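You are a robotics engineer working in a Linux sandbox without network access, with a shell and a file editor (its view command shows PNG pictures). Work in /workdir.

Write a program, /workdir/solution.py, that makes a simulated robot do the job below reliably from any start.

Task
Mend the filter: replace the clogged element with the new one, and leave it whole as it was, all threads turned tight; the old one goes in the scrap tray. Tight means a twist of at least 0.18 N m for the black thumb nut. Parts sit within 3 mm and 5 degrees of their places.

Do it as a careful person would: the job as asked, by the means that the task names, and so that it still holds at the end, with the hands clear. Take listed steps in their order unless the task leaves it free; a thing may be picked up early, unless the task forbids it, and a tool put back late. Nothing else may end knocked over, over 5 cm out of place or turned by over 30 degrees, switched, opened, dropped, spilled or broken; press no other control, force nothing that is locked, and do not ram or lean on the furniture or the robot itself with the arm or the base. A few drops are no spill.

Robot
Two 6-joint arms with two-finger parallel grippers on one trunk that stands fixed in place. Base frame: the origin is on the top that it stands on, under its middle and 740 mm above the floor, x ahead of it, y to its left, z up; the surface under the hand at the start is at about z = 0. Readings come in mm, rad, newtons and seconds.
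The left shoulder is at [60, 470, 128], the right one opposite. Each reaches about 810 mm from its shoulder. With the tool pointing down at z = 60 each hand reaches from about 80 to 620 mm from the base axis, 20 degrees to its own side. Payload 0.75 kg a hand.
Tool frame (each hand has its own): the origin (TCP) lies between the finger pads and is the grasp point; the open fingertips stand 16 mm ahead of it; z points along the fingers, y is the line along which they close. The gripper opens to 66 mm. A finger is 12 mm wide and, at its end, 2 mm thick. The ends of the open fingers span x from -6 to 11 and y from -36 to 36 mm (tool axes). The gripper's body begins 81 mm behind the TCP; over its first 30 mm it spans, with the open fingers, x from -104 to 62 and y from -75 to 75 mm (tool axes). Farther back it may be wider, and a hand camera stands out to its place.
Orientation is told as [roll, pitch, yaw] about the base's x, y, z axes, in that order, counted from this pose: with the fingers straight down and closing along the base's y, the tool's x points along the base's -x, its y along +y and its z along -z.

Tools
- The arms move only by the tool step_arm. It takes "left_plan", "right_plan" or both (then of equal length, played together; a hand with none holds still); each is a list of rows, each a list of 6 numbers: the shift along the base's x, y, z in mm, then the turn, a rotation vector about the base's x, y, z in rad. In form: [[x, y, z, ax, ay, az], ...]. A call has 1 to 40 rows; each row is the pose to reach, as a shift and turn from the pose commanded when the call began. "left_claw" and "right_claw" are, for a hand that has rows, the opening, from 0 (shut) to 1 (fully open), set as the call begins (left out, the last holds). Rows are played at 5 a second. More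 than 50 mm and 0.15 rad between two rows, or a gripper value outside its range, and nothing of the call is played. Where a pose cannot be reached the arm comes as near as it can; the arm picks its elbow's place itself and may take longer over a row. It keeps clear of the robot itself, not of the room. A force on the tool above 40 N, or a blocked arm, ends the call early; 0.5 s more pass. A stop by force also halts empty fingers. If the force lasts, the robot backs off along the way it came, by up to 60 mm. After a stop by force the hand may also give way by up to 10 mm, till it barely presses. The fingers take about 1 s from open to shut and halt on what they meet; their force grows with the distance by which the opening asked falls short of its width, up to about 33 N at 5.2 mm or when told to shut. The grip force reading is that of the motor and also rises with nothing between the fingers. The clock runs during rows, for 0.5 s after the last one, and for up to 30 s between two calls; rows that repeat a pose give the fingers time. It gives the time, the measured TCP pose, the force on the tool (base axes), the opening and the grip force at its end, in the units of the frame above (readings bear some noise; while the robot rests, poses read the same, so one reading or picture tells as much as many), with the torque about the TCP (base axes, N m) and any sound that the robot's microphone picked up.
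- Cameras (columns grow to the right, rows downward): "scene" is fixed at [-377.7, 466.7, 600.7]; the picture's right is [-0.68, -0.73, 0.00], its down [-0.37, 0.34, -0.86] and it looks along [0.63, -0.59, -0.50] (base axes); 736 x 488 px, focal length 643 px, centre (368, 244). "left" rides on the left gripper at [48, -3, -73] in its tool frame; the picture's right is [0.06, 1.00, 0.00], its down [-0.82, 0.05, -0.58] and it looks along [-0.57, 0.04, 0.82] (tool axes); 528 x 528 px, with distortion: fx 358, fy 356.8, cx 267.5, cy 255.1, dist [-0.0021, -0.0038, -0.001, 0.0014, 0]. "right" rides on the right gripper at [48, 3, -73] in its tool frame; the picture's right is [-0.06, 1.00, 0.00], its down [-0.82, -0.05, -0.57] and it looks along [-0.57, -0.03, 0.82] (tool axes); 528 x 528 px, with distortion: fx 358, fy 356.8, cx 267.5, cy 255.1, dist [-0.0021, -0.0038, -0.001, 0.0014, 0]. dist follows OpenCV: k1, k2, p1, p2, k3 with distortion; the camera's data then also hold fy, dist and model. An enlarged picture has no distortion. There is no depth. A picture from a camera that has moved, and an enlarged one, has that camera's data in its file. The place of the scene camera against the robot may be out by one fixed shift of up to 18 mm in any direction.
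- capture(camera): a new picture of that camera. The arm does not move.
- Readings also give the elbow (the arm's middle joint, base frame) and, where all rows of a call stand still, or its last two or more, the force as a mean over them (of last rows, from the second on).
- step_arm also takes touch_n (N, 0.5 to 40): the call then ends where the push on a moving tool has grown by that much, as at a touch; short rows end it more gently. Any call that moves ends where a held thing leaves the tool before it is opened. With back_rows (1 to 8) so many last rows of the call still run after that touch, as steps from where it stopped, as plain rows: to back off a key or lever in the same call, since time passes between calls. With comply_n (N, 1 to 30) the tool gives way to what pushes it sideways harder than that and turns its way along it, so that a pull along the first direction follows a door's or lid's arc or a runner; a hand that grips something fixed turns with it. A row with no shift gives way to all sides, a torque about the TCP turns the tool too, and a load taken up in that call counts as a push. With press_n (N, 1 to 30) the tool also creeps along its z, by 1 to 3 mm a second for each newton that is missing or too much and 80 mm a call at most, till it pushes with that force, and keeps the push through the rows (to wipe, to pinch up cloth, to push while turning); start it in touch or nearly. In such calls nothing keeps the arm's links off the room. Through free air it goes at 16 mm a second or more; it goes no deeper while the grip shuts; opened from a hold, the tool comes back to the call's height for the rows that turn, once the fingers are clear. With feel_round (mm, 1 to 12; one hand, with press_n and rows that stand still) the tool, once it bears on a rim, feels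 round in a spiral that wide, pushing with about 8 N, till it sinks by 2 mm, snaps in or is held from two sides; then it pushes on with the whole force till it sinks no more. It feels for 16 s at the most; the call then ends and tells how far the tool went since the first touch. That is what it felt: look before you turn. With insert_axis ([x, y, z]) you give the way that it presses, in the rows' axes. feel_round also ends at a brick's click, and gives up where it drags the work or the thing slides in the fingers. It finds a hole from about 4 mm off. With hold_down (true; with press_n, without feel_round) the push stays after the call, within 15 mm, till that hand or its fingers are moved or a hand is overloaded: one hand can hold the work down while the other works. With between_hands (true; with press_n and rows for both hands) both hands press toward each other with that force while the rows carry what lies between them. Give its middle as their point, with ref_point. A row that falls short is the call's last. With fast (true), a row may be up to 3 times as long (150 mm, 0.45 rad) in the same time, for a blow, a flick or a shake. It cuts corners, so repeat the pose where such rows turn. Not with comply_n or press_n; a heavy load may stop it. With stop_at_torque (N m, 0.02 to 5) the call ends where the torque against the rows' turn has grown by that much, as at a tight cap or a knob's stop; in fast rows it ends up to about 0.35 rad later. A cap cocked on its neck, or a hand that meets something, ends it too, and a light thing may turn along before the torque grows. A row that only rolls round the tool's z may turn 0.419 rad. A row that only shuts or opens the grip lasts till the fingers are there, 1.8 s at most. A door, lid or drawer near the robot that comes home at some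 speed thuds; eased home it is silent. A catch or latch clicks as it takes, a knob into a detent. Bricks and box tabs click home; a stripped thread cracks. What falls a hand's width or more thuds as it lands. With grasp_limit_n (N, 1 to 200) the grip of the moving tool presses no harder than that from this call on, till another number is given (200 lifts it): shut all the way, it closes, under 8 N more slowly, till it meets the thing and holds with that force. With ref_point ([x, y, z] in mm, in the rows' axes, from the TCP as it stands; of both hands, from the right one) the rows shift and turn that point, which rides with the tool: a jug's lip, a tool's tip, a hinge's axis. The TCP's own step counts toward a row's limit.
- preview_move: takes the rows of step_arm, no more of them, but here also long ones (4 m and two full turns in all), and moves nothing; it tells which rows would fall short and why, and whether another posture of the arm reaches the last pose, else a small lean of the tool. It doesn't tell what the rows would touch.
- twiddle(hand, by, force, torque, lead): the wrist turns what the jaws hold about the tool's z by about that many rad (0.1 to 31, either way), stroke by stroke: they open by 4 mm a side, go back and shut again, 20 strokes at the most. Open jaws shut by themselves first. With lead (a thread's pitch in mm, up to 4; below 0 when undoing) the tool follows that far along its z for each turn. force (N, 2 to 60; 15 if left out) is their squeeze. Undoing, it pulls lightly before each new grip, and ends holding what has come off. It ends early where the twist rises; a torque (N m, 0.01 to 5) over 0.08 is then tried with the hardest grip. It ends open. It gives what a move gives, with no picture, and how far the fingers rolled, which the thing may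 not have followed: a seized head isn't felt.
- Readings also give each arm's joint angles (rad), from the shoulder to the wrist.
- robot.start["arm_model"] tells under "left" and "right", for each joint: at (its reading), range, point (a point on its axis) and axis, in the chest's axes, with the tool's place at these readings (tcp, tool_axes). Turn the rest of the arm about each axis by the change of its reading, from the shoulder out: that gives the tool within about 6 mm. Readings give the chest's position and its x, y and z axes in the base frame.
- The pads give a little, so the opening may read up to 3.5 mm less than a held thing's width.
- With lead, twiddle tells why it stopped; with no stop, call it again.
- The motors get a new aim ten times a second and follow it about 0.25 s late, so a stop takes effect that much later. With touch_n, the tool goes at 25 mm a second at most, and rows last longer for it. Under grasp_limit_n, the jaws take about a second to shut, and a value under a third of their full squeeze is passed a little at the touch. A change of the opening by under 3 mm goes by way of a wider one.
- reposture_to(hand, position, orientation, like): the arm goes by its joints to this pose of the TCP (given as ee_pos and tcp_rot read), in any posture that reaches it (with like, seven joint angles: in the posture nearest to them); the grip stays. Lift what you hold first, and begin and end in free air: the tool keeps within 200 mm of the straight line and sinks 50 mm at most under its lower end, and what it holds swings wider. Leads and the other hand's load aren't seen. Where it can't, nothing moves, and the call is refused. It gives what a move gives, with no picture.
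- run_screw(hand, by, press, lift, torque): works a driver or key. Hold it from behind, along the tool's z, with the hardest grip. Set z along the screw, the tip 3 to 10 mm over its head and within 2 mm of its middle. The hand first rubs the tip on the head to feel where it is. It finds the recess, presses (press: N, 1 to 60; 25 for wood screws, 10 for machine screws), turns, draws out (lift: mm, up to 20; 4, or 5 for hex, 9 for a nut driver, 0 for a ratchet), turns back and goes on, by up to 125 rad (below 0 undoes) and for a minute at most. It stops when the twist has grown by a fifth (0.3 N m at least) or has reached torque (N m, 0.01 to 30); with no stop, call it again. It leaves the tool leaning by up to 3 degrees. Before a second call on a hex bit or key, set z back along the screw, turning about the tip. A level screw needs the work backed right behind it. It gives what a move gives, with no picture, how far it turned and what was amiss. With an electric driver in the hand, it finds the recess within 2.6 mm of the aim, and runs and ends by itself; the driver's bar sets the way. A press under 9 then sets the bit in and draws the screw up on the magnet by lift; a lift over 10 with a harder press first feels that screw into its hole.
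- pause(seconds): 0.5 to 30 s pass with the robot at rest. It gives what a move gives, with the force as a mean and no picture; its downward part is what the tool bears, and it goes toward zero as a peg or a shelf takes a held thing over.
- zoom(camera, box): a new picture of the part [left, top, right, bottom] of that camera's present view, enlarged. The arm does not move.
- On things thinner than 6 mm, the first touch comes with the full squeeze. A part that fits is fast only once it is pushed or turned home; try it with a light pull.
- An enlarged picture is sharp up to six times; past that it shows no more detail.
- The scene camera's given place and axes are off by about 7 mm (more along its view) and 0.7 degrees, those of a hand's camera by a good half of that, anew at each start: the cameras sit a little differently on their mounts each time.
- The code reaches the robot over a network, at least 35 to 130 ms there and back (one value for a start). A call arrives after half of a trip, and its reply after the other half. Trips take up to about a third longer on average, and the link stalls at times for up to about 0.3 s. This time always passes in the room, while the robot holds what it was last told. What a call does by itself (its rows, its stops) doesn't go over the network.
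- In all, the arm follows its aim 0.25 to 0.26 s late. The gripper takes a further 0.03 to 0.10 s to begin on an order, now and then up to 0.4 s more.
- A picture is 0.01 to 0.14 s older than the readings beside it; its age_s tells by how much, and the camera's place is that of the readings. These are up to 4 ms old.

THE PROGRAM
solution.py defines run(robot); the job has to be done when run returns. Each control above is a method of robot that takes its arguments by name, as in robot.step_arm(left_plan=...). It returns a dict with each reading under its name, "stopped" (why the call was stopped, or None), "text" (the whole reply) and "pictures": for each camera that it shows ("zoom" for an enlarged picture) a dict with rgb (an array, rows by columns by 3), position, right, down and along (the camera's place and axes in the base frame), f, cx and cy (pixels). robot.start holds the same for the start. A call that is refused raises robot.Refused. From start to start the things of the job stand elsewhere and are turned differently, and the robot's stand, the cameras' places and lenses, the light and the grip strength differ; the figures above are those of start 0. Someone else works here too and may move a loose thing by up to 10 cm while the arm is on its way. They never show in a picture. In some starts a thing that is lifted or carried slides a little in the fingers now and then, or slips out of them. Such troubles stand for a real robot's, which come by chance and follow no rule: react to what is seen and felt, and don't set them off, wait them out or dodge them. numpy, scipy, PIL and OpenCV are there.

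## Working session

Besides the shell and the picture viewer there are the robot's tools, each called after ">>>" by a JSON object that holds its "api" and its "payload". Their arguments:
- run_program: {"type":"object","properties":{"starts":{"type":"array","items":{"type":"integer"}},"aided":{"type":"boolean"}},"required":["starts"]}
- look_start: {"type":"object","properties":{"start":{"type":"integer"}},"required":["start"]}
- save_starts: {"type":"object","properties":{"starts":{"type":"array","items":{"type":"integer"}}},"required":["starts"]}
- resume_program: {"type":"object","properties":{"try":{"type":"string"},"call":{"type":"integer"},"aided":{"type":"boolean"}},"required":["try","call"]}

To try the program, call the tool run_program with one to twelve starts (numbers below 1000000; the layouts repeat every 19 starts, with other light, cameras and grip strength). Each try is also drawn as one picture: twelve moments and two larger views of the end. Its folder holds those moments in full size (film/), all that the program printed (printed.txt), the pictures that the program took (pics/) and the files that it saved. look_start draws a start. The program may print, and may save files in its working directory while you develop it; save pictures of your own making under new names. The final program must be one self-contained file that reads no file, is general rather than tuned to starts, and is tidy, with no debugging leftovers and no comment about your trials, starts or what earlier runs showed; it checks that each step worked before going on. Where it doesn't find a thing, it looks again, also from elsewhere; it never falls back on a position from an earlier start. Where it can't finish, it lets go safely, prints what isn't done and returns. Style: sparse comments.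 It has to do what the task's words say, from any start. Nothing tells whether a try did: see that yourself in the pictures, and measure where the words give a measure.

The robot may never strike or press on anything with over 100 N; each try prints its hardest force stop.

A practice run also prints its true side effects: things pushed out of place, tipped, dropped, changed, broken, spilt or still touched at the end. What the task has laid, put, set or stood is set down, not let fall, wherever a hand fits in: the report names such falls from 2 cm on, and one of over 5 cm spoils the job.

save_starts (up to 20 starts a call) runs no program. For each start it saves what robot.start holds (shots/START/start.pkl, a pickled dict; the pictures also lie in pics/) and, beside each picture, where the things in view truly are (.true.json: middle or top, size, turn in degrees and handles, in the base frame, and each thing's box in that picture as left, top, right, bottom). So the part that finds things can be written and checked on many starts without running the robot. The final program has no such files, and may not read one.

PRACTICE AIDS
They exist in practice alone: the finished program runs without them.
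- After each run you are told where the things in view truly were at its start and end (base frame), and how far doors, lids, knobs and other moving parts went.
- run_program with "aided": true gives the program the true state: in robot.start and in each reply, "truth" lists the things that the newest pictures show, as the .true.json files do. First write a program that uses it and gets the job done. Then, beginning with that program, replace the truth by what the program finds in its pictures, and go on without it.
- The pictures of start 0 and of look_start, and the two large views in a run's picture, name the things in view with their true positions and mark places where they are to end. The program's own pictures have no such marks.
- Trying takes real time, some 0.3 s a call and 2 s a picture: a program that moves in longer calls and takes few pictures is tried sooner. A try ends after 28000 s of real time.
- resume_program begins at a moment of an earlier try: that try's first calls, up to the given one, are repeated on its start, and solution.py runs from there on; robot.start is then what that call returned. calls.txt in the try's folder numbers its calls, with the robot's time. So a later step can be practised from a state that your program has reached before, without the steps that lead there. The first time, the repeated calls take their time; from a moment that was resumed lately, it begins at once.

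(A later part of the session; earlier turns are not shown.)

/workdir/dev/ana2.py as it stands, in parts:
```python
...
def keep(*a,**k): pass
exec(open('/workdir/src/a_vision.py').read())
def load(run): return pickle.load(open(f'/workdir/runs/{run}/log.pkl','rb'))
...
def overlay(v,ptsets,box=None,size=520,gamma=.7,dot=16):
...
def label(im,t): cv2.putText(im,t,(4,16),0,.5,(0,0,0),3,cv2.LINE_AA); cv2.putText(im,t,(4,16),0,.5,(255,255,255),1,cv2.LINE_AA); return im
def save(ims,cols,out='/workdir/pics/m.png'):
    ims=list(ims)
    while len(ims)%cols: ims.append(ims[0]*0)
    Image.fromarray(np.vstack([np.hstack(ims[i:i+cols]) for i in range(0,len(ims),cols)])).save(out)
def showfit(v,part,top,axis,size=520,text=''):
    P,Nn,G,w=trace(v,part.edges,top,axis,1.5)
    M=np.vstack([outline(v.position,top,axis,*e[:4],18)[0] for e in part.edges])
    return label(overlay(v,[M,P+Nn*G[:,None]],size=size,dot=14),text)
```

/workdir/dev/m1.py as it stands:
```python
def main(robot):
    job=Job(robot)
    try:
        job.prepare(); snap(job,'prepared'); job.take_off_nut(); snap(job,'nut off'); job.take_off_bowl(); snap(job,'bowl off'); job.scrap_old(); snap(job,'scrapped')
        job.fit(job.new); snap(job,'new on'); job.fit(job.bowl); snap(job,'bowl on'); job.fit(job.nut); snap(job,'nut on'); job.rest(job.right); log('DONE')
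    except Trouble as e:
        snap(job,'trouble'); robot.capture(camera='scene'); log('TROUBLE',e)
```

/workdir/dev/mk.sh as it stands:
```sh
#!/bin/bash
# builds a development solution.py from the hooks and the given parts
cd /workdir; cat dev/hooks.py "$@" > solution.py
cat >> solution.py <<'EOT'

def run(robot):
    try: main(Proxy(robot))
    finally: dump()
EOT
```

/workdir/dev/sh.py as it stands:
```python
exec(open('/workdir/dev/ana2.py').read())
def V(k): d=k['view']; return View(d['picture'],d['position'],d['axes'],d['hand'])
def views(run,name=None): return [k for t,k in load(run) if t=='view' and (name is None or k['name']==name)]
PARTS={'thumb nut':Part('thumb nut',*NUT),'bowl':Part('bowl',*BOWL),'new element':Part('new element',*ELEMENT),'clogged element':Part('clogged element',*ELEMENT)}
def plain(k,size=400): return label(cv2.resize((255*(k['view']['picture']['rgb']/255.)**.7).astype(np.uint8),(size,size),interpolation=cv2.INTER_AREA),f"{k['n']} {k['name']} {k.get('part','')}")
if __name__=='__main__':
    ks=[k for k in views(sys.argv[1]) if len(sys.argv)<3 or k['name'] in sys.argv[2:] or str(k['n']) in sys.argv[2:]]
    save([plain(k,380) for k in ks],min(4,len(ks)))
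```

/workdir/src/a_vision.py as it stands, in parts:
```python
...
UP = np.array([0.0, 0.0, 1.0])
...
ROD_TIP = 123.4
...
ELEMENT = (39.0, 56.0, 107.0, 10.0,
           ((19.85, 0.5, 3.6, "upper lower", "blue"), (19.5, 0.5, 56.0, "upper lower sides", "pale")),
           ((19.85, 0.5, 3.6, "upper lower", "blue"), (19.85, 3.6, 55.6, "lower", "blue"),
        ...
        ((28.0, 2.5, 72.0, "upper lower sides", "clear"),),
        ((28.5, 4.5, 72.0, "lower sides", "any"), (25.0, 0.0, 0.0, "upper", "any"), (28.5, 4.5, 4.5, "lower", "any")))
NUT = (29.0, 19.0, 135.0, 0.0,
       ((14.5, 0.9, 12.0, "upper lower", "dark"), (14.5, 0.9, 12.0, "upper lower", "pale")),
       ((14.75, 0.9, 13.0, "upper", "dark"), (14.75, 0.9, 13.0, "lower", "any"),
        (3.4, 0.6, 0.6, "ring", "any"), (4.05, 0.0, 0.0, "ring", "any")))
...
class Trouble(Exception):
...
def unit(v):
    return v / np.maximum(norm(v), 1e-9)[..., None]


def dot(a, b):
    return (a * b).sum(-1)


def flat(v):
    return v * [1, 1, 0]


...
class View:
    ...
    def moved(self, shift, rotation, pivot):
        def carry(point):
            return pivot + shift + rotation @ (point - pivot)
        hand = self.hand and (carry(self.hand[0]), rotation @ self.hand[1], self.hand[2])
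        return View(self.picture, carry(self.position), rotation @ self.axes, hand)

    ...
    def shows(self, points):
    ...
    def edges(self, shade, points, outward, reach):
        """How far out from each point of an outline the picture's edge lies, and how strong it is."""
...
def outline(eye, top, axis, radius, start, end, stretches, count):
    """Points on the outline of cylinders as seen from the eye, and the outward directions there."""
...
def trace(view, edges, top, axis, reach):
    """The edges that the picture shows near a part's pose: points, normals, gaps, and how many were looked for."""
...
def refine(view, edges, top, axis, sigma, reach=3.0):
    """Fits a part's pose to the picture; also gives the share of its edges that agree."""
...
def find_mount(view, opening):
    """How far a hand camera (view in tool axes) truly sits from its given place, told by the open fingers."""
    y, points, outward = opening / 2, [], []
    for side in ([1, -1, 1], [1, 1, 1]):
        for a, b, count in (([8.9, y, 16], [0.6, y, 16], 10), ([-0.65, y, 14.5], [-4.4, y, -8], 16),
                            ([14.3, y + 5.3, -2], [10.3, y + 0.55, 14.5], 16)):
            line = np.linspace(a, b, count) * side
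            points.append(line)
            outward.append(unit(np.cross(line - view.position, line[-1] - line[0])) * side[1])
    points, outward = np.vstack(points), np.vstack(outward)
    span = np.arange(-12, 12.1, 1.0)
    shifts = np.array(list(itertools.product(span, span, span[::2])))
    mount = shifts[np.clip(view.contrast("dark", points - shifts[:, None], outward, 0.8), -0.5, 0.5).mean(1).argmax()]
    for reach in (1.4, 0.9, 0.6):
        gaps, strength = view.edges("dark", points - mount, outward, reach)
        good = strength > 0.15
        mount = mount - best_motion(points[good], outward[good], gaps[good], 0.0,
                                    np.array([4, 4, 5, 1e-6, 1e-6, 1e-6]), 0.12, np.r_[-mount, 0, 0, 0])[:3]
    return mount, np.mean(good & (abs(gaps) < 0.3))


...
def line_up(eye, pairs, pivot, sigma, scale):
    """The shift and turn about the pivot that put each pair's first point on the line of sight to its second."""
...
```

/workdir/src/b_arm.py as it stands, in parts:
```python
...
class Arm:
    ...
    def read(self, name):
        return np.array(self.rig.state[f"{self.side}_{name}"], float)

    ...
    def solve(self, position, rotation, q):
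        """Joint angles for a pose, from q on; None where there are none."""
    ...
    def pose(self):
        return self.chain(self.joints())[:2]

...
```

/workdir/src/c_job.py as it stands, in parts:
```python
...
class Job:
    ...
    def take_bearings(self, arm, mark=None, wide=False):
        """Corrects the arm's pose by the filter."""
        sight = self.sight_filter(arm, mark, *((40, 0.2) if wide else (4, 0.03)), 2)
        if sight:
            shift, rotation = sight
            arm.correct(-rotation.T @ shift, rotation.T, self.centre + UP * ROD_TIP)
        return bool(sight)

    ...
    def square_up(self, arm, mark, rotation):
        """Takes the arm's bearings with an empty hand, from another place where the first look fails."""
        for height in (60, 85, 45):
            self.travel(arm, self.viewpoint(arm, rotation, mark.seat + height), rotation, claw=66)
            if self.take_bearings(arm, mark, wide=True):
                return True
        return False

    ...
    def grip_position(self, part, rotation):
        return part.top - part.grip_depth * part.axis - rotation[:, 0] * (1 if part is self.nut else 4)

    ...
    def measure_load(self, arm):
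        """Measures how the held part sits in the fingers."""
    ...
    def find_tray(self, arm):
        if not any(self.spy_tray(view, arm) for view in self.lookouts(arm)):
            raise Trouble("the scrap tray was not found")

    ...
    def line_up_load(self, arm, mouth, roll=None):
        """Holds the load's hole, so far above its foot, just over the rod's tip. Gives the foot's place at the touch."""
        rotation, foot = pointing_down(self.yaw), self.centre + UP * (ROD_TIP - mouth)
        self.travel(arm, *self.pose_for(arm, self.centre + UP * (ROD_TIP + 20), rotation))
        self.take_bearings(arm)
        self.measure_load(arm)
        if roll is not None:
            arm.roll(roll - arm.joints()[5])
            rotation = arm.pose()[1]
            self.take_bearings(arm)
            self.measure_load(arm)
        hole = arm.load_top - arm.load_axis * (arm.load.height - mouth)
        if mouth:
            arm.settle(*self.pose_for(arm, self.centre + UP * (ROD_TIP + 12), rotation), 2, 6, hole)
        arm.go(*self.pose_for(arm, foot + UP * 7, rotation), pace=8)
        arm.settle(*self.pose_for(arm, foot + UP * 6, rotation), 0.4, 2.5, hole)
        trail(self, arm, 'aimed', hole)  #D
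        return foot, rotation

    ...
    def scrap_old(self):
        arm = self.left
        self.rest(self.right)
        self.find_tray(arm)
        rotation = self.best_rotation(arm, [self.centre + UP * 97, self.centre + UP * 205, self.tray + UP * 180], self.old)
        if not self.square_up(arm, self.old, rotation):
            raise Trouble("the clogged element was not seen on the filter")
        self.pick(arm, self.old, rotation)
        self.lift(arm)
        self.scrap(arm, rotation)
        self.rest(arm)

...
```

>>> {"api": "run_program", "payload": {"starts": [0,8,4,7,10], "aided": true}}

```text
start 0: the program ran to its end; ended at 34 s after 34 calls; force stops 0; side effects: none; picture: runs/023_start0/film.png
truly, at the start (base frame, mm): element middle [258.0, -204.0, 28.0], turned 82.0 degrees; clear filter bowl middle [205.0, -10.0, 80.0], turned -90.0 degrees; black thumb nut middle [205.0, -10.0, 126.0], turned -90.0 degrees; clogged element middle [205.0, -10.0, 79.0], turned -90.0 degrees; scrap tray top [161.0, 153.0, 4.0], turned -62.0 degrees; filter leaflet middle [457.0, -102.0, 133.0], turned -79.0 degrees; scrap tray middle [161.0, 153.0, 18.0], turned -62.0 degrees
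truly, at the end (base frame, mm): element middle [258.0, -204.0, 28.0], turned 82.0 degrees; clear filter bowl middle [205.0, -10.0, 80.0], turned -90.0 degrees; black thumb nut middle [205.0, -10.0, 126.0], turned -90.0 degrees; clogged element middle [205.0, -10.0, 79.0], turned -90.0 degrees; scrap tray top [161.0, 153.0, 4.0], turned -62.0 degrees; scrap tray middle [161.0, 153.0, 18.0], turned -62.0 degrees; filter leaflet middle [457.0, -102.0, 133.0], turned -79.0 degrees
[12] ! base [-0.53 -0.09  0.02] [-0.02  0.12  0.01] 1.21
[16] ! roll-3.1 [3.36 1.   0.18] [ 0.04 -1.01 -0.12] -1.93
[18] ! roll1.2 [1.   1.72 0.22] [ 0.35 -0.19 -0.07] 2.38
[20] ! roll0.0 [ 0.49  0.07 -0.22] [ 0.02  0.01 -0.02] 1.21

start 8: the program ran to its end; ended at 31 s after 29 calls; force stops 0; side effects: none; picture: runs/023_start8/film.png
truly, at the start (base frame, mm): element middle [230.0, -185.0, 28.0], turned -32.0 degrees; clear filter bowl middle [205.0, -10.0, 80.0], turned -90.0 degrees; black thumb nut middle [205.0, -10.0, 126.0], turned -90.0 degrees; clogged element middle [205.0, -10.0, 79.0], turned -90.0 degrees; scrap tray top [274.0, 211.0, 4.0], turned -77.0 degrees; scrap tray middle [274.0, 211.0, 18.0], turned -77.0 degrees; filter leaflet middle [493.0, 46.0, 133.0], turned -90.0 degrees
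truly, at the end (base frame, mm): element middle [230.0, -185.0, 28.0], turned -32.0 degrees; clear filter bowl middle [205.0, -10.0, 80.0], turned -90.0 degrees; black thumb nut middle [205.0, -10.0, 126.0], turned -90.0 degrees; clogged element middle [205.0, -10.0, 79.0], turned -90.0 degrees; scrap tray top [274.0, 211.0, 4.0], turned -77.0 degrees; scrap tray middle [274.0, 211.0, 18.0], turned -77.0 degrees; filter leaflet middle [493.0, 46.0, 133.0], turned -90.0 degrees
[12] ! base [-0.06  0.15  0.22] [-0.    0.02 -0.01] 1.24
[14] ! roll-1.6 [ 1.63 -0.12  0.22] [ 0.99 -0.17 -0.15] -0.32
[16] ! roll-3.1 [1.43 2.01 0.11] [ 1.16  0.77 -0.07] -1.9
[18] ! roll1.2 [-0.67  1.52  0.19] [-0.02  0.85  0.07] 2.4
[20] ! roll0.0 [-0.11 -0.05 -0.06] [-0.04  0.03 -0.03] 1.25

start 4: the program ran to its end; ended at 36 s after 34 calls; force stops 0; side effects: none; picture: runs/023_start4/film.png
truly, at the start (base frame, mm): element middle [78.0, -103.0, 28.0], turned 148.0 degrees; clear filter bowl middle [155.0, -10.0, 80.0], turned -90.0 degrees; black thumb nut middle [155.0, -10.0, 126.0], turned -90.0 degrees; clogged element middle [155.0, -10.0, 79.0], turned -90.0 degrees; scrap tray top [223.0, 170.0, 4.0], turned -81.0 degrees; filter leaflet middle [374.0, -148.0, 133.0], turned -91.0 degrees; scrap tray middle [223.0, 170.0, 18.0], turned -81.0 degrees
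truly, at the end (base frame, mm): element middle [78.0, -103.0, 28.0], turned 148.0 degrees; clear filter bowl middle [155.0, -10.0, 80.0], turned -90.0 degrees; black thumb nut middle [155.0, -10.0, 126.0], turned -90.0 degrees; clogged element middle [155.0, -10.0, 79.0], turned -90.0 degrees; scrap tray top [223.0, 170.0, 4.0], turned -81.0 degrees; scrap tray middle [223.0, 170.0, 18.0], turned -81.0 degrees; filter leaflet middle [374.0, -148.0, 133.0], turned -91.0 degrees
[14] ! base [0.38 0.03 0.34] [-0.12 -0.15  0.03] 1.35
[18] ! roll-3.1 [ 1.99 -0.23  0.2 ] [-0.4  -0.37 -0.11] -1.79
[20] ! roll1.2 [ 0.27  0.92 -0.1 ] [-0.04 -0.22  0.26] 2.51
[22] ! roll0.0 [-0.69 -0.24 -0.09] [ 0.    0.05 -0.  ] 1.36

start 7: the program ran to its end; ended at 37 s after 36 calls; force stops 0; side effects: none; picture: runs/023_start7/film.png
truly, at the start (base frame, mm): element middle [129.0, -159.0, 28.0], turned 80.0 degrees; clear filter bowl middle [155.0, -60.0, 80.0], turned -90.0 degrees; black thumb nut middle [155.0, -60.0, 126.0], turned -90.0 degrees; clogged element middle [155.0, -60.0, 79.0], turned -90.0 degrees; scrap tray top [116.0, 133.0, 4.0], turned -90.0 degrees; filter leaflet middle [469.0, -97.0, 133.0], turned -106.0 degrees; scrap tray middle [116.0, 133.0, 18.0], turned -90.0 degrees
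truly, at the end (base frame, mm): element middle [129.0, -159.0, 28.0], turned 80.0 degrees; clear filter bowl middle [155.0, -60.0, 80.0], turned -90.0 degrees; black thumb nut middle [155.0, -60.0, 126.0], turned -90.0 degrees; clogged element middle [155.0, -60.0, 79.0], turned -90.0 degrees; scrap tray top [116.0, 133.0, 4.0], turned -90.0 degrees; scrap tray middle [116.0, 133.0, 18.0], turned -90.0 degrees; small yellow-capped cup middle [361.0, 510.0, 79.0], turned 169.0 degrees; medium yellow-capped cup middle [333.0, 575.0, 84.0], turned 95.0 degrees; filter leaflet middle [469.0, -97.0, 133.0], turned -106.0 degrees
[14] ! base [-0.17 -0.13  0.32] [-0.03  0.04 -0.1 ] 1.32
[16] ! roll-1.6 [ 0.49 -0.51 -0.06] [-0.11  0.32 -0.29] -0.25
[18] ! roll-3.1 [ 1.34 -0.1   0.03] [-0.5   0.25 -0.1 ] -1.82
[20] ! roll1.2 [ 0.15  0.59 -0.13] [-0.29 -0.15  0.24] 2.48
[22] ! roll0.0 [-0.15  0.07 -0.12] [-0.03 -0.01 -0.07] 1.33

start 10: the program ran to its end; ended at 31 s after 30 calls; force stops 0; side effects: none; picture: runs/023_start10/film.png
truly, at the start (base frame, mm): element middle [88.0, -216.0, 28.0], turned -130.0 degrees; clear filter bowl middle [205.0, -10.0, 80.0], turned -90.0 degrees; black thumb nut middle [205.0, -10.0, 126.0], turned -90.0 degrees; clogged element middle [205.0, -10.0, 79.0], turned -90.0 degrees; scrap tray top [92.0, 180.0, 4.0], turned -79.0 degrees; filter leaflet middle [472.0, -160.0, 133.0], turned -82.0 degrees; scrap tray middle [92.0, 180.0, 18.0], turned -79.0 degrees
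truly, at the end (base frame, mm): element middle [88.0, -216.0, 28.0], turned -130.0 degrees; clear filter bowl middle [205.0, -10.0, 80.0], turned -90.0 degrees; black thumb nut middle [205.0, -10.0, 126.0], turned -90.0 degrees; clogged element middle [205.0, -10.0, 79.0], turned -90.0 degrees; scrap tray top [92.0, 180.0, 4.0], turned -79.0 degrees; scrap tray middle [92.0, 180.0, 18.0], turned -79.0 degrees; filter leaflet middle [472.0, -160.0, 133.0], turned -82.0 degrees
[12] ! base [-0.07 -0.03 -0.01] [ 0.01 -0.01 -0.01] 1.28
[14] ! roll-1.6 [ 1.93 -0.56  0.13] [ 0.43 -0.54 -0.2 ] -0.29
[16] ! roll-3.1 [1.96 1.33 0.23] [ 0.86 -0.26 -0.07] -1.86
[18] ! roll1.2 [-0.09  1.43  0.07] [0.31 0.41 0.03] 2.44
[20] ! roll0.0 [0.02 0.12 0.22] [ 0.06 -0.04 -0.25] 1.29
```

```bash
cd /workdir && cat > /tmp/a.py <<'EOF'
import sys; sys.argv=['x']
exec(open('/workdir/dev/sh.py').read().split("if __name__")[0])
nut=PARTS['thumb nut']; ims=[]
for s in (0,8,4,7,10):
    r=f'023_start{s}'; ks=views(r)
    for i,k in enumerate(ks):
        if k['name']=='nutcal':
            f=ks[i-1]; v=V(k); c=k['centre']; tip=c+UP*ROD_TIP
            sh=np.zeros(3)
            if len(f['pairs'])>=2:
                sh,rot,mis=line_up(V(f).position,f['pairs'],tip,np.array([2,2,2,.001,.001,.004]),.1); v=v.moved(-rot.T@sh,rot.T,tip)
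            out=[]
            for E in (nut.edges,nut.edges[:1],nut.edges[:2],nut.edges[2:]):
                top,ax,share=refine(v,E,c+UP*135,UP,[3,3,3,.001,.001,.001],2); out.append(top-c)
            print(r,k['n'],len(f['pairs']),sh,'cam',(v.position-c)[2].round(1),*out)
            if s in(0,7): ims.append(showfit(v,nut,c+UP*135,UP,600,r))
save(ims,2)
EOF
python3 /tmp/a.py | cut -c1-200
```

```text
023_start0 24 4 [-0.14 -0.67 -0.15] cam 242.4 [ -0.65   0.22 136.53] [ -0.94   0.21 137.04] [  0.7   -0.04 134.54] [ -0.22   0.18 135.6 ]
023_start0 32 4 [-0.02 -0.74 -0.06] cam 212.2 [ -0.71   0.13 136.16] [ -0.91   0.11 136.51] [ -0.67   0.14 136.25] [ -0.22   0.08 135.33]
023_start8 23 4 [-0.14  0.15  0.07] cam 234.1 [ -0.48   0.23 136.95] [ -0.63   0.22 137.23] [  1.04  -0.02 134.76] [  0.06   0.16 135.79]
023_start8 27 4 [-0.19  0.22 -0.11] cam 202.5 [ -0.69   0.2  136.41] [ -0.56   0.15 136.39] [ -0.66   0.19 136.49] [  0.18   0.09 135.12]
023_start4 28 4 [-0.42 -0.55  0.03] cam 234.5 [ -0.01  -0.02 135.24] [ -0.72  -0.01 136.67] [  0.88  -0.19 134.16] [ -0.04  -0.05 135.13]
023_start4 32 4 [-0.85 -0.5   0.02] cam 202.0 [ -0.52   0.08 136.12] [ -0.7    0.1  136.44] [  0.49  -0.02 135.14] [  0.07   0.03 135.14]
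023_start7 29 4 [-0.01  0.33 -0.24] cam 243.4 [ -0.71  -0.09 136.38] [ -0.93  -0.11 136.77] [  0.3    0.14 135.09] [  0.05  -0.05 134.92]
023_start7 34 4 [-0.16  0.42 -0.44] cam 215.5 [ -0.76   0.01 136.35] [ -0.78   0.03 136.48] [ -0.94   0.04 136.65] [  0.4    0.06 134.67]
023_start10 24 4 [-0.54 -0.7  -0.21] cam 239.6 [ -0.62   0.01 136.24] [ -1.1    0.02 137.11] [  0.62  -0.09 134.51] [ -0.15  -0.03 135.2 ]
023_start10 28 4 [-0.69 -1.15  0.54] cam 208.8 [ -0.75   0.12 136.66] [ -0.91   0.14 136.97] [ -0.64   0.11 136.7 ] [ -0.03   0.07 135.5 ]
```

View /workdir/pics/m.png

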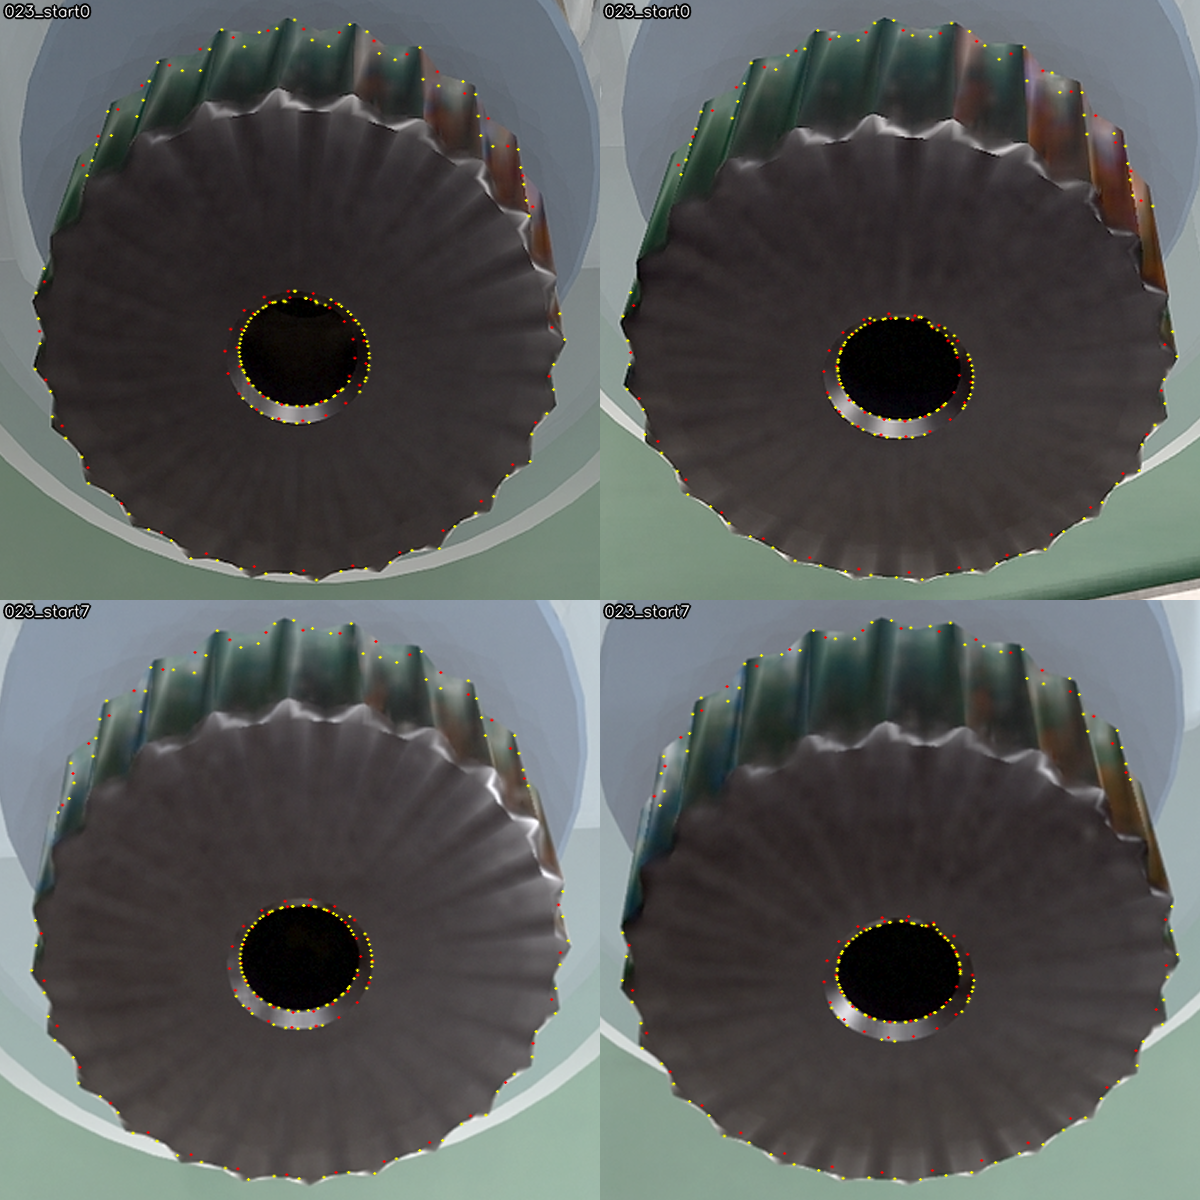

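```bash
cd /workdir && cat > /tmp/a.py <<'EOF'
import sys; sys.argv=['x']
exec(open('/workdir/dev/sh.py').read().split("if __name__")[0])
bowl=PARTS['bowl']; ims=[]
for r in ['020_start0','020_start1','020_start2']+[f'021_start{s}' for s in (3,4,5,6,7,8,9,10)]:
    L=load(r); c=[k for t,k in L if t=='snap'][0]['st']['job']['centre']
    for k in views(r,'pinpoint'):
        if k['part']=='bowl' and k['top'][2]>100:
            v=V(k); out=[]
            for E in (bowl.edges,bowl.edges[:1],bowl.edges[1:2],bowl.edges[2:]):
                top,ax,share=refine(v,E,c+UP*116,UP,[3,3,3,.001,.001,.001],2); out.append(np.r_[top-c,share])
            print(r,k['n'],'cam',(v.position-c)[2].round(1),*out)
            if r in('020_start0','021_start7') and k['n']<120: ims.append(showfit(v,bowl,out[0][:3]+c,UP,600,r))
save(ims,2)
EOF
python3 /tmp/a.py | cut -c1-200
```

```text
020_start0 94 cam 225.5 [ -0.88  -1.08 117.81   0.92] [  0.39  -1.21 104.11   0.99] [ -0.93  -1.04 117.87   0.57] [ -0.95  -1.1  118.53   0.55]
020_start0 98 cam 184.3 [ -0.8   -1.43 117.21   0.91] [ -0.19  -1.59 111.85   0.93] [ -0.52  -1.43 117.2    0.47] [ -0.96  -1.54 117.86   0.6 ]
020_start0 203 cam 254.4 [ -0.55   0.09 118.14   0.94] [ -0.37   0.11 117.11   0.96] [ -0.62   0.09 118.3    0.58] [ -0.74   0.08 119.31   0.55]
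020_start1 86 cam 226.0 [ -0.48  -0.03 117.82   0.89] [  0.33  -0.08 110.59   0.93] [ -0.8   -0.08 118.25   0.6 ] [ -0.68  -0.1  119.     0.6 ]
020_start1 89 cam 186.3 [ -0.3   -0.02 117.42   0.96] [  0.31  -0.   113.43   0.97] [ -0.29  -0.02 117.42   0.53] [ -0.55  -0.07 118.29   0.58]
020_start1 186 cam 253.6 [ -0.85   0.   118.43   0.95] [ -0.13  -0.11 110.81   0.93] [ -1.09  -0.02 118.77   0.55] [ -0.82  -0.05 118.53   0.57]
020_start2 88 cam 222.0 [ -0.45   0.41 117.46   0.9 ] [ -0.28   0.59 114.51   0.96] [ -0.42   0.34 117.41   0.55] [ -0.54   0.4  118.69   0.53]
020_start2 90 cam 180.5 [ -0.44   0.32 116.94   0.92] [  0.41  -0.1  106.73   0.92] [ -0.6    0.24 117.08   0.53] [ -0.61   0.28 118.05   0.58]
020_start2 193 cam 250.4 [ -0.57   0.09 117.76   0.92] [  0.36   0.76 108.51   0.96] [ -0.64   0.05 117.85   0.53] [ -0.72   0.13 119.54   0.58]
021_start3 83 cam 222.2 [ -1.06   0.42 117.51   0.82] [ -0.05   0.43 107.94   0.96] [  0.14   0.08 116.98   0.53] [ -1.01   0.39 117.22   0.58]
021_start3 86 cam 180.4 [ -1.42   0.6  117.01   0.89] [ -1.21   0.57 115.22   0.99] [ -1.72   0.57 117.24   0.43] [ -1.63   0.58 117.78   0.53]
021_start4 90 cam 217.9 [ -0.69   0.25 117.93   0.92] [ -0.69   0.2  116.64   0.97] [ -1.08   0.29 118.45   0.53] [ -0.52  -0.14 117.66   0.52]
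021_start4 92 cam 176.7 [ -0.81   0.29 117.18   0.96] [ -0.21   0.16 109.14   0.93] [ -0.7    0.28 117.15   0.45] [ -1.08   0.2  119.06   0.58]
021_start4 191 cam 230.9 [ -0.66  -0.08 117.99   0.97] [ -0.68  -0.1  117.23   0.99] [ -0.75  -0.08 118.09   0.57] [ -0.82   0.08 119.69   0.58]
021_start5 84 cam 217.5 [ -0.9    0.01 118.21   0.93] [  0.64  -0.17 100.87   0.97] [  0.58  -0.34 117.11   0.5 ] [ -0.88  -0.07 118.15   0.57]
021_start5 86 cam 175.8 [ -1.31   0.15 117.71   0.96] [ -0.73  -0.13 111.39   0.97] [ -1.57   0.07 117.92   0.48] [ -1.55   0.13 118.82   0.58]
021_start6 89 cam 224.5 [ -0.68  -0.06 117.64   0.83] [  0.86  -0.2  102.16   0.97] [  0.26  -0.15 116.47   0.5 ] [ -0.52  -0.25 116.21   0.58]
021_start6 92 cam 181.7 [ -0.69  -0.07 115.83   0.91] [ -0.09  -0.21 110.92   0.96] [ -0.83  -0.08 115.96   0.53] [ -0.96  -0.1  117.06   0.6 ]
021_start6 183 cam 253.9 [ -0.18   0.31 116.78   0.85] [  1.38   0.11 103.44   0.99] [ -0.24   0.29 116.9    0.58] [ -0.39   0.33 118.19   0.6 ]
021_start7 88 cam 227.4 [ -1.02   0.46 117.43   0.93] [  0.05   0.59 108.36   0.99] [ -0.31   0.42 117.46   0.53] [ -1.14   0.41 118.2    0.58]
021_start7 91 cam 187.4 [ -0.58   0.44 116.89   0.97] [ -0.27   0.42 114.66   0.99] [ -0.85   0.45 117.14   0.53] [ -0.75   0.42 117.43   0.55]
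021_start7 186 cam 256.6 [ -0.61  -0.08 118.08   0.92] [  0.57  -0.07 108.73   0.93] [ -0.88   0.03 118.56   0.57] [ -0.65   0.02 118.15   0.55]
021_start8 94 cam 217.0 [ -0.43   0.22 117.56   0.94] [  0.58   0.77 107.31   0.9 ] [ -0.36   0.2  117.48   0.55] [ -0.52   0.23 118.23   0.55]
021_start8 96 cam 176.4 [ -0.2    0.48 116.74   0.9 ] [  0.32   0.29 110.92   0.93] [ -0.32   0.43 116.85   0.5 ] [ -0.55   0.5  118.56   0.58]
021_start8 202 cam 245.9 [ -0.71   0.06 117.7    0.94] [ -0.41   0.21 114.73   0.83] [ -0.93   0.09 118.02   0.57] [ -0.94   0.08 119.6    0.57]
021_start9 90 cam 217.7 [ -0.96  -0.11 118.06   0.88] [  0.29  -0.22 104.99   0.97] [ -1.17  -0.11 118.29   0.58] [ -0.95  -0.2  118.23   0.6 ]
021_start9 94 cam 175.3 [ -1.3   -0.24 118.08   0.96] [ -0.77  -0.51 113.59   0.92] [ -1.15  -0.27 118.01   0.5 ] [ -1.51  -0.25 118.98   0.6 ]
021_start10 88 cam 224.0 [ -1.59  -0.91 119.27   0.83] [ -0.92  -0.48 113.18   0.93] [ -3.04   0.23 121.37   0.55] [ -1.7   -0.95 119.92   0.53]
021_start10 92 cam 183.2 [ -0.2   -0.5  117.     0.53] [  1.31   0.43 102.69   0.71] [ -1.43  -1.86 117.26   0.48] [ -1.96  -1.97 117.85   0.55]
021_start10 199 cam 253.5 [ -0.65   0.13 118.02   0.92] [  0.31   0.72 109.97   0.97] [ -0.05   0.08 116.96   0.57] [ -0.95   0.09 120.39   0.57]
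```

View /workdir/pics/m.png

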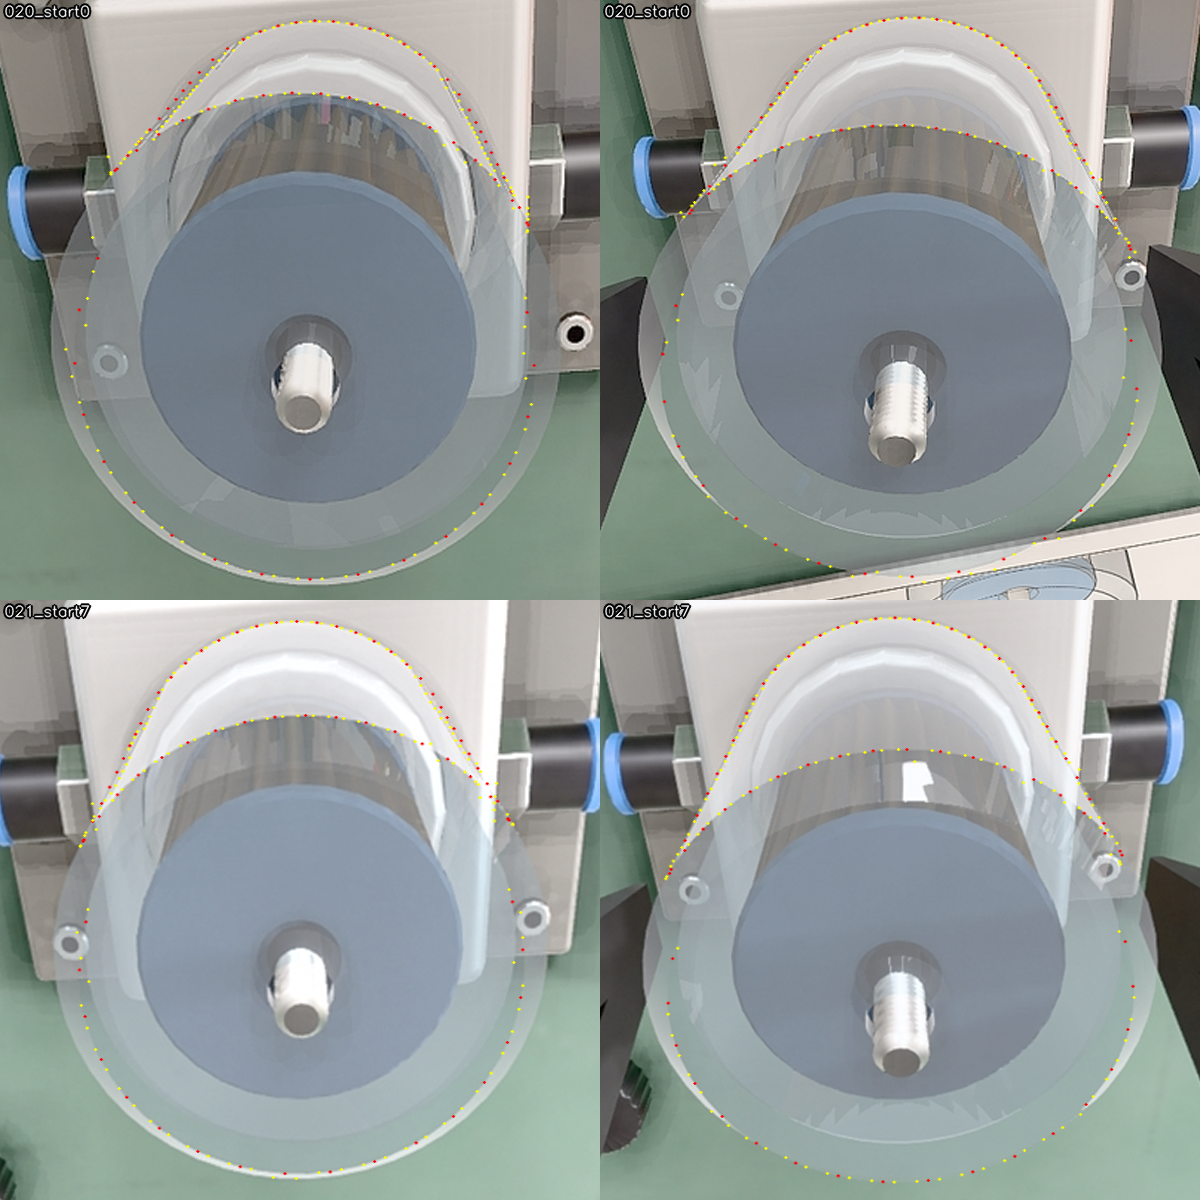

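```bash
cd /workdir && python3 -c "
import json
for t in json.load(open('shots/0/pics/000_scene.true.json')) if True else []: print(t)
" 2>&1 | cut -c1-260 | head -8; cat > /tmp/a.py <<'EOF'
import sys; sys.argv=['x']
exec(open('/workdir/dev/sh.py').read().split("if __name__")[0])
bowl=PARTS['bowl']; ims=[]
TOPS=((25.5,0,0,'upper','any'),(29.0,4.0,4.0,'lower','any'))
res={}
for r in ['020_start0','020_start1','020_start2']+[f'021_start{s}' for s in (3,4,5,6,7,8,9,10)]:
    L=load(r); c=[k for t,k in L if t=='snap'][0]['st']['job']['centre']
    for k in views(r):
        if k.get('part')=='bowl':
            v=V(k); kind='load' if k['name']=='load' else 'seat' if k['top'][2]>100 else 'table'
            top,ax,share=refine(v,bowl.edges,k['top'],UP,[5,5,3,.001,.001,.001],5)
            top,ax,share=refine(v,TOPS,top,UP,[3,3,3,.001,.001,.001],2)
            g=[]
            for e in ((29,4,72,'lower'),(29,4,72,'sides'),(29,4,4,'upper'),(25.5,0,0,'lower')):
                P,N=outline(v.position,top,UP,*e,36); gaps,st=v.edges('any',P,N,2.5); ok=v.shows(P)&(st>.15)
                g+=[np.median(gaps[ok]) if ok.any() else np.nan,ok.mean()]
            res.setdefault(kind,[]).append(np.r_[(top-c) if kind=='seat' else (top-v.hand[0])@v.hand[1] if kind=='load' else top,share,g])
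            if r in('020_start1','021_start7') and kind!='seat' and len(ims)<6 and (kind=='load' or abs(top[2]-v.hand[0][2])<25): ims.append(label(overlay(v,[outline(v.position,top,UP,29,4,72,'upper lower sides',14)[0]],size=500),kind))
for kind,a in res.items():
    a=np.array(a); print(kind,len(a)); print(np.nanmedian(a,0)); print(np.nanstd(a,0))
save(ims,3)
EOF
python3 /tmp/a.py | cut -c1-200
```

```text
time_s
things
seat 30
[ -0.24  -0.   117.41   0.84  -0.07   1.    -0.47   1.    -0.52   1.     0.15   1.  ]
[0.37 0.62 1.2  0.09 0.11 0.   0.27 0.   0.42 0.08 0.28 0.  ]
load 19
[  3.41  -0.03 -11.38   0.95   0.11   1.    -0.21   0.94   0.23   0.56   0.04   1.  ]
[0.36 0.26 0.97 0.06 0.25 0.   0.16 0.05 0.27 0.03 0.1  0.03]
table 16
[ 256.67 -170.7    72.28    0.95   -0.1     1.     -0.49    1.     -0.1     0.93    0.08    1.  ]
[78.35 54.74  1.81  0.09  0.31  0.    0.28  0.    0.33  0.07  0.06  0.04]
```

View /workdir/pics/m.png

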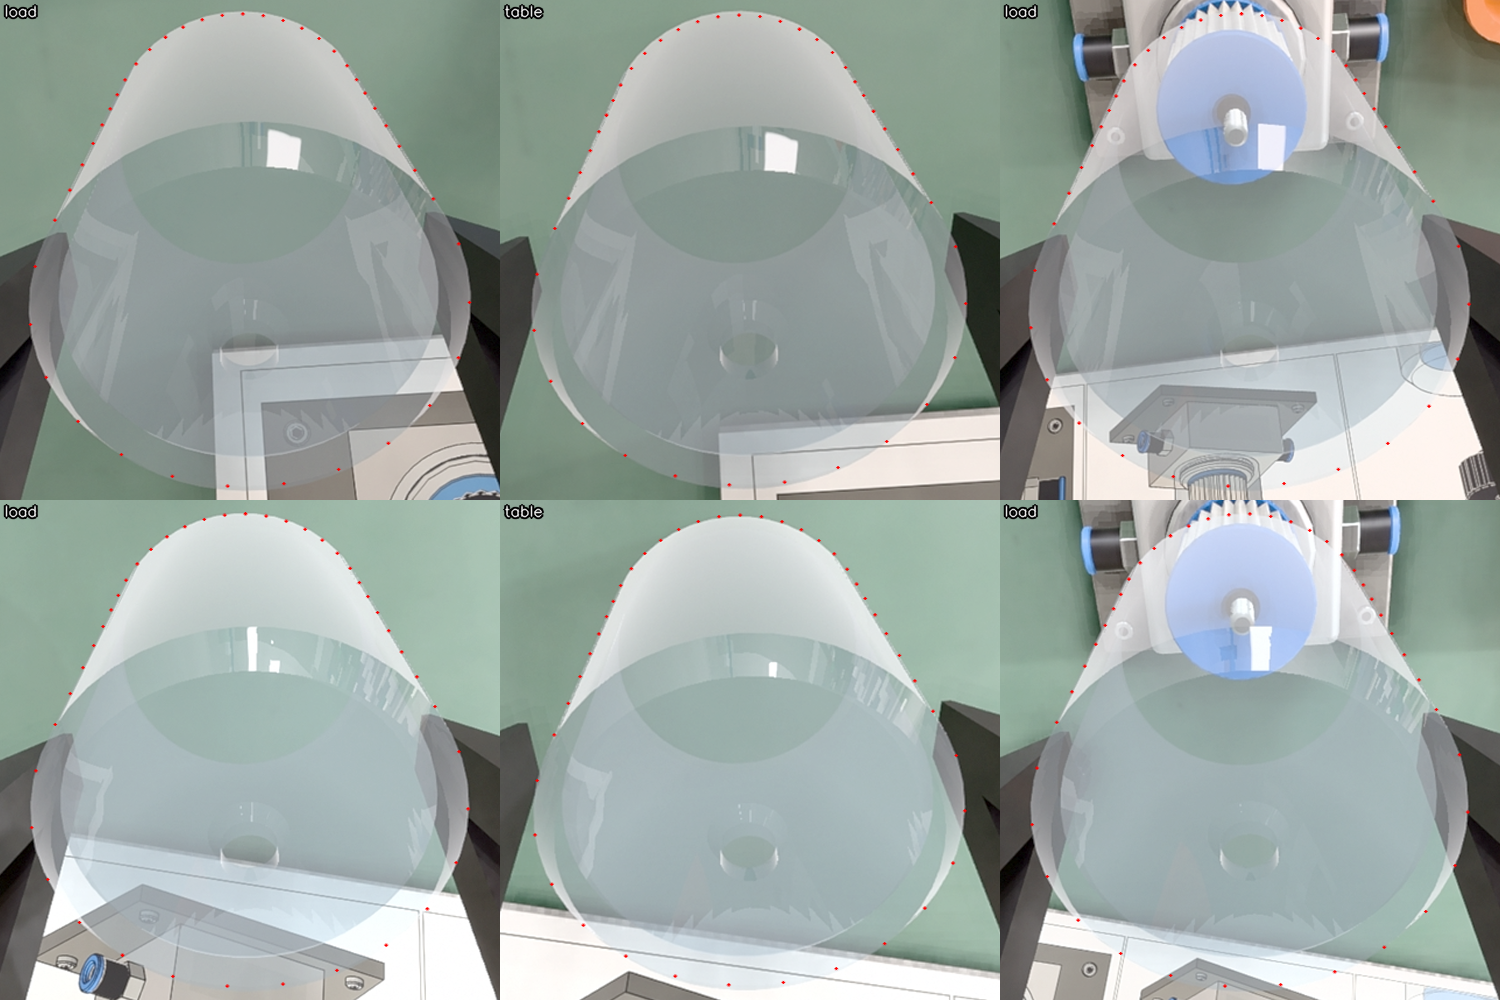

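```bash
cd /workdir && python3 -c "
import json
for t in json.load(open('shots/0/pics/000_scene.true.json'))['things']: print(t)
" 2>&1 | cut -c1-260 | head -8; cat > /tmp/a.py <<'EOF'
import sys; sys.argv=['x']
exec(open('/workdir/dev/sh.py').read().split("if __name__")[0])
bowl=PARTS['bowl']; D=[]
for r in ['020_start0','020_start1','020_start2']+[f'021_start{s}' for s in (3,4,5,6,7,8,9)]:
    L=load(r); c=[k for t,k in L if t=='snap'][0]['st']['job']['centre']
    for k in views(r):
        if k.get('part')=='bowl':
            v=V(k); kind='load' if k['name']=='load' else 'seat' if k['top'][2]>100 else 'table'
            top,ax,share=refine(v,bowl.edges,k['top'],UP,[5,5,3,.001,.001,.001],5)
            ray=unit(top-v.position); D.append((kind,v,top+ray*(-1.5/ray[2]) if kind!='seat' else top+ray*((116-top[2])/ray[2]),c))
E=[[25.5,0,0,'ring','any'],[29.0,4.0,4.0,'ring','any'],[29,72,72,'lower','any'],[28.7,4,72,'sides','any']]
for it in range(4):
    acc=[[] for _ in E]
    for kind,v,top,c in D:
        if kind!='seat': continue
        top,_,_=refine(v,[tuple(E[0])],top,UP,[3,3,.01,.001,.001,.001],1.2)
        for i,e in enumerate(E):
            P,N,G,w=trace(v,[tuple(e)],top,UP,1.0); acc[i].append(np.c_[dot(N,unit(flat(P-top))),-N[:,2],G])
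    for i,e in enumerate(E):
        A=np.vstack(acc[i]); x=np.zeros(2); M=A[:,:2]*([1,1] if i==1 else [1,0])
        for wd in(1,.5,.2,.1,.1): w=1/(wd**2+(M@x-A[:,2])**2); x=np.linalg.solve(M.T@(M*w[:,None])+np.eye(2),M.T@(w*A[:,2]))
        e[0]+=x[0]; e[1]+=x[1]; e[2]+=x[1]
    print(np.array([e[:3] for e in E]).ravel())
for name,EE in (('rings',[tuple(e) for e in E]),('old',bowl.edges)):
    res={}
    for kind,v,top,c in D:
        top,ax,share=refine(v,EE,top,UP,[3,3,3,.05,.05,.05],3)
        res.setdefault(kind,[]).append(np.r_[(top-c) if kind=='seat' else (top-v.hand[0])@v.hand[1] if kind=='load' else top,np.degrees(ax@v.hand[1]-UP@v.hand[1])[:2],share])
    for kind,a in res.items(): print(name,kind,len(a),np.median(a,0),np.std(a,0),np.min(a,0)[-1].round(2))
EOF
python3 /tmp/a.py | cut -c1-200
```

```text
{'name': 'element', 'centre': [258.0, -204.0, 28.0], 'size': [39.0, 39.0, 56.0], 'yaw': 82.0, 'tilt': 0, 'foot_top_z': [0.0, 56.0], 'box': [377, 231, 402, 272]}
{'name': 'clear filter bowl', 'centre': [205.0, -10.0, 80.0], 'size': [57.0, 57.0, 72.0], 'yaw': -90.0, 'tilt': 0, 'foot_top_z': [44.0, 116.0], 'box': [298, 253, 341, 315]}
{'name': 'black thumb nut', 'centre': [205.0, -10.0, 126.0], 'size': [29.0, 29.0, 19.0], 'yaw': -90.0, 'tilt': 0, 'foot_top_z': [116.0, 135.0], 'box': [308, 243, 330, 263]}
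{'name': 'clogged element', 'centre': [205.0, -10.0, 79.0], 'size': [39.0, 39.0, 56.0], 'yaw': -90.0, 'tilt': 0, 'foot_top_z': [51.0, 107.0], 'box': [305, 260, 334, 307]}
{'name': 'scrap tray', 'top': [161.0, 153.0, 4.0], 'size': [114.0, 144.0], 'yaw': -62.0}
{'name': 'filter leaflet', 'centre': [457.0, -102.0, 133.0], 'size': [420.0, 193.0, 265.0], 'yaw': -79.0, 'tilt': 0, 'foot_top_z': [0.0, 265.0], 'box': [126, 65, 380, 318]}
{'name': 'scrap tray', 'centre': [161.0, 153.0, 18.0], 'size': [130.0, 160.0, 35.0], 'yaw': -62.0, 'tilt': 0, 'foot_top_z': [0.0, 35.0], 'box': [160, 333, 321, 441]}
[25.48  0.    0.   28.98  3.94  3.94 28.94 72.   72.   28.65  4.   72.  ]
[25.47  0.    0.   28.98  3.93  3.93 28.93 72.   72.   28.64  4.   72.  ]
[25.47  0.    0.   28.98  3.94  3.94 28.93 72.   72.   28.62  4.   72.  ]
[25.47  0.    0.   28.98  3.94  3.94 28.93 72.   72.   28.61  4.   72.  ]
rings seat 27 [ -0.11   0.   116.04   0.04  -0.03   0.9 ] [0.35 0.44 0.65 0.29 0.27 0.07] 0.66
rings load 17 [  3.59  -0.04 -11.75  -0.06  -0.16   0.93] [0.36 0.29 1.   0.2  0.34 0.05] 0.75
rings table 14 [ 256.99 -177.04   72.23    0.09    0.1     0.92] [66.55 57.01  1.54  0.29  0.51  0.03] 0.86
old seat 27 [ -0.81  -0.05 117.91   0.08  -0.13   0.88] [0.44 0.63 1.52 0.41 0.23 0.05] 0.74
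old load 17 [  4.1    0.02 -12.45  -0.05  -0.17   0.95] [0.36 0.28 0.97 0.21 0.38 0.03] 0.87
old table 14 [ 256.42 -177.05   73.87    0.09    0.08    0.91] [66.53 57.05  1.86  0.3   0.43  0.07] 0.81
```

```bash
cd /workdir && python3 - <<'EOF'
s=open('src/a_vision.py').read()
s=s.replace('''((28.5, 4.5, 72.0, "lower sides", "any"), (25.0, 0.0, 0.0, "upper", "any"), (28.5, 4.5, 4.5, "lower", "any")))''',
'''((25.5, 0.0, 0.0, "ring", "any"), (29.0, 4.0, 4.0, "ring", "any"),
         (28.95, 4.0, 72.0, "lower", "any"), (28.6, 4.0, 72.0, "sides", "any")))''')
s=s.replace('((14.75, 0.9, 13.0, "upper", "dark"), (14.75','((15.0, 0.9, 13.0, "upper", "dark"), (14.75')
s=s.replace('''(([8.9, y, 16], [0.6, y, 16], 10), ([-0.65, y, 14.5], [-4.4, y, -8], 16),
                            ([14.3, y + 5.3, -2], [10.3, y + 0.55, 14.5], 16))''','''(([7.95, y, 16], [-0.35, y, 16], 10), ([-1.6, y, 14.5], [-5.35, y, -8], 16),
                            ([13.35, y + 5.3, -2], [9.35, y + 0.55, 14.5], 16))''')
open('src/a_vision.py','w').write(s)
s=open('src/c_job.py').read()
s=s.replace('''            rotation = arm.pose()[1]
            self.take_bearings(arm)
            self.measure_load(arm)
''','''            rotation = arm.pose()[1]
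''').replace("rotation[:, 0] * (1 if part is self.nut else 4)","rotation[:, 0] * (0 if part is self.nut else 3)")
s=s.replace('''        if not self.square_up(arm, self.old, rotation):
            raise Trouble("the clogged element was not seen on the filter")
''','''        if not self.square_up(arm, self.old, rotation):
            raise Trouble("the clogged element was not seen on the filter")
        self.find_tray(arm)
''')
open('src/c_job.py','w').write(s)
EOF
cat > /tmp/a.py <<'EOF'
import sys; sys.argv=['x']
exec(open('/workdir/dev/sh.py').read().split("if __name__")[0])
nut=PARTS['thumb nut']; o=[]
for s in (0,8,4,7,10):
    r=f'023_start{s}'; ks=views(r)
    for i,k in enumerate(ks):
        if k['name']=='nutcal':
            f=ks[i-1]; v=V(k); c=k['centre']; tip=c+UP*ROD_TIP
            sh,rot,mis=line_up(V(f).position,f['pairs'],tip,np.array([2,2,2,.001,.001,.004]),.1); v=v.moved(-rot.T@sh,rot.T,tip)
            top,ax,share=refine(v,nut.edges,c+UP*135,UP,[3,3,3,.05,.05,.05],2); o.append(np.r_[top-c,np.degrees(ax[:2]),share])
print(np.mean(o,0),np.std(o,0))
EOF
python3 /tmp/a.py; dev/mk.sh src/a_vision.py src/b_arm.py src/c_job.py dev/m1.py
```

```text
[  0.24   0.03 134.67  -1.03   0.19   0.89] [0.39 0.07 0.82 0.89 0.61 0.02]
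```

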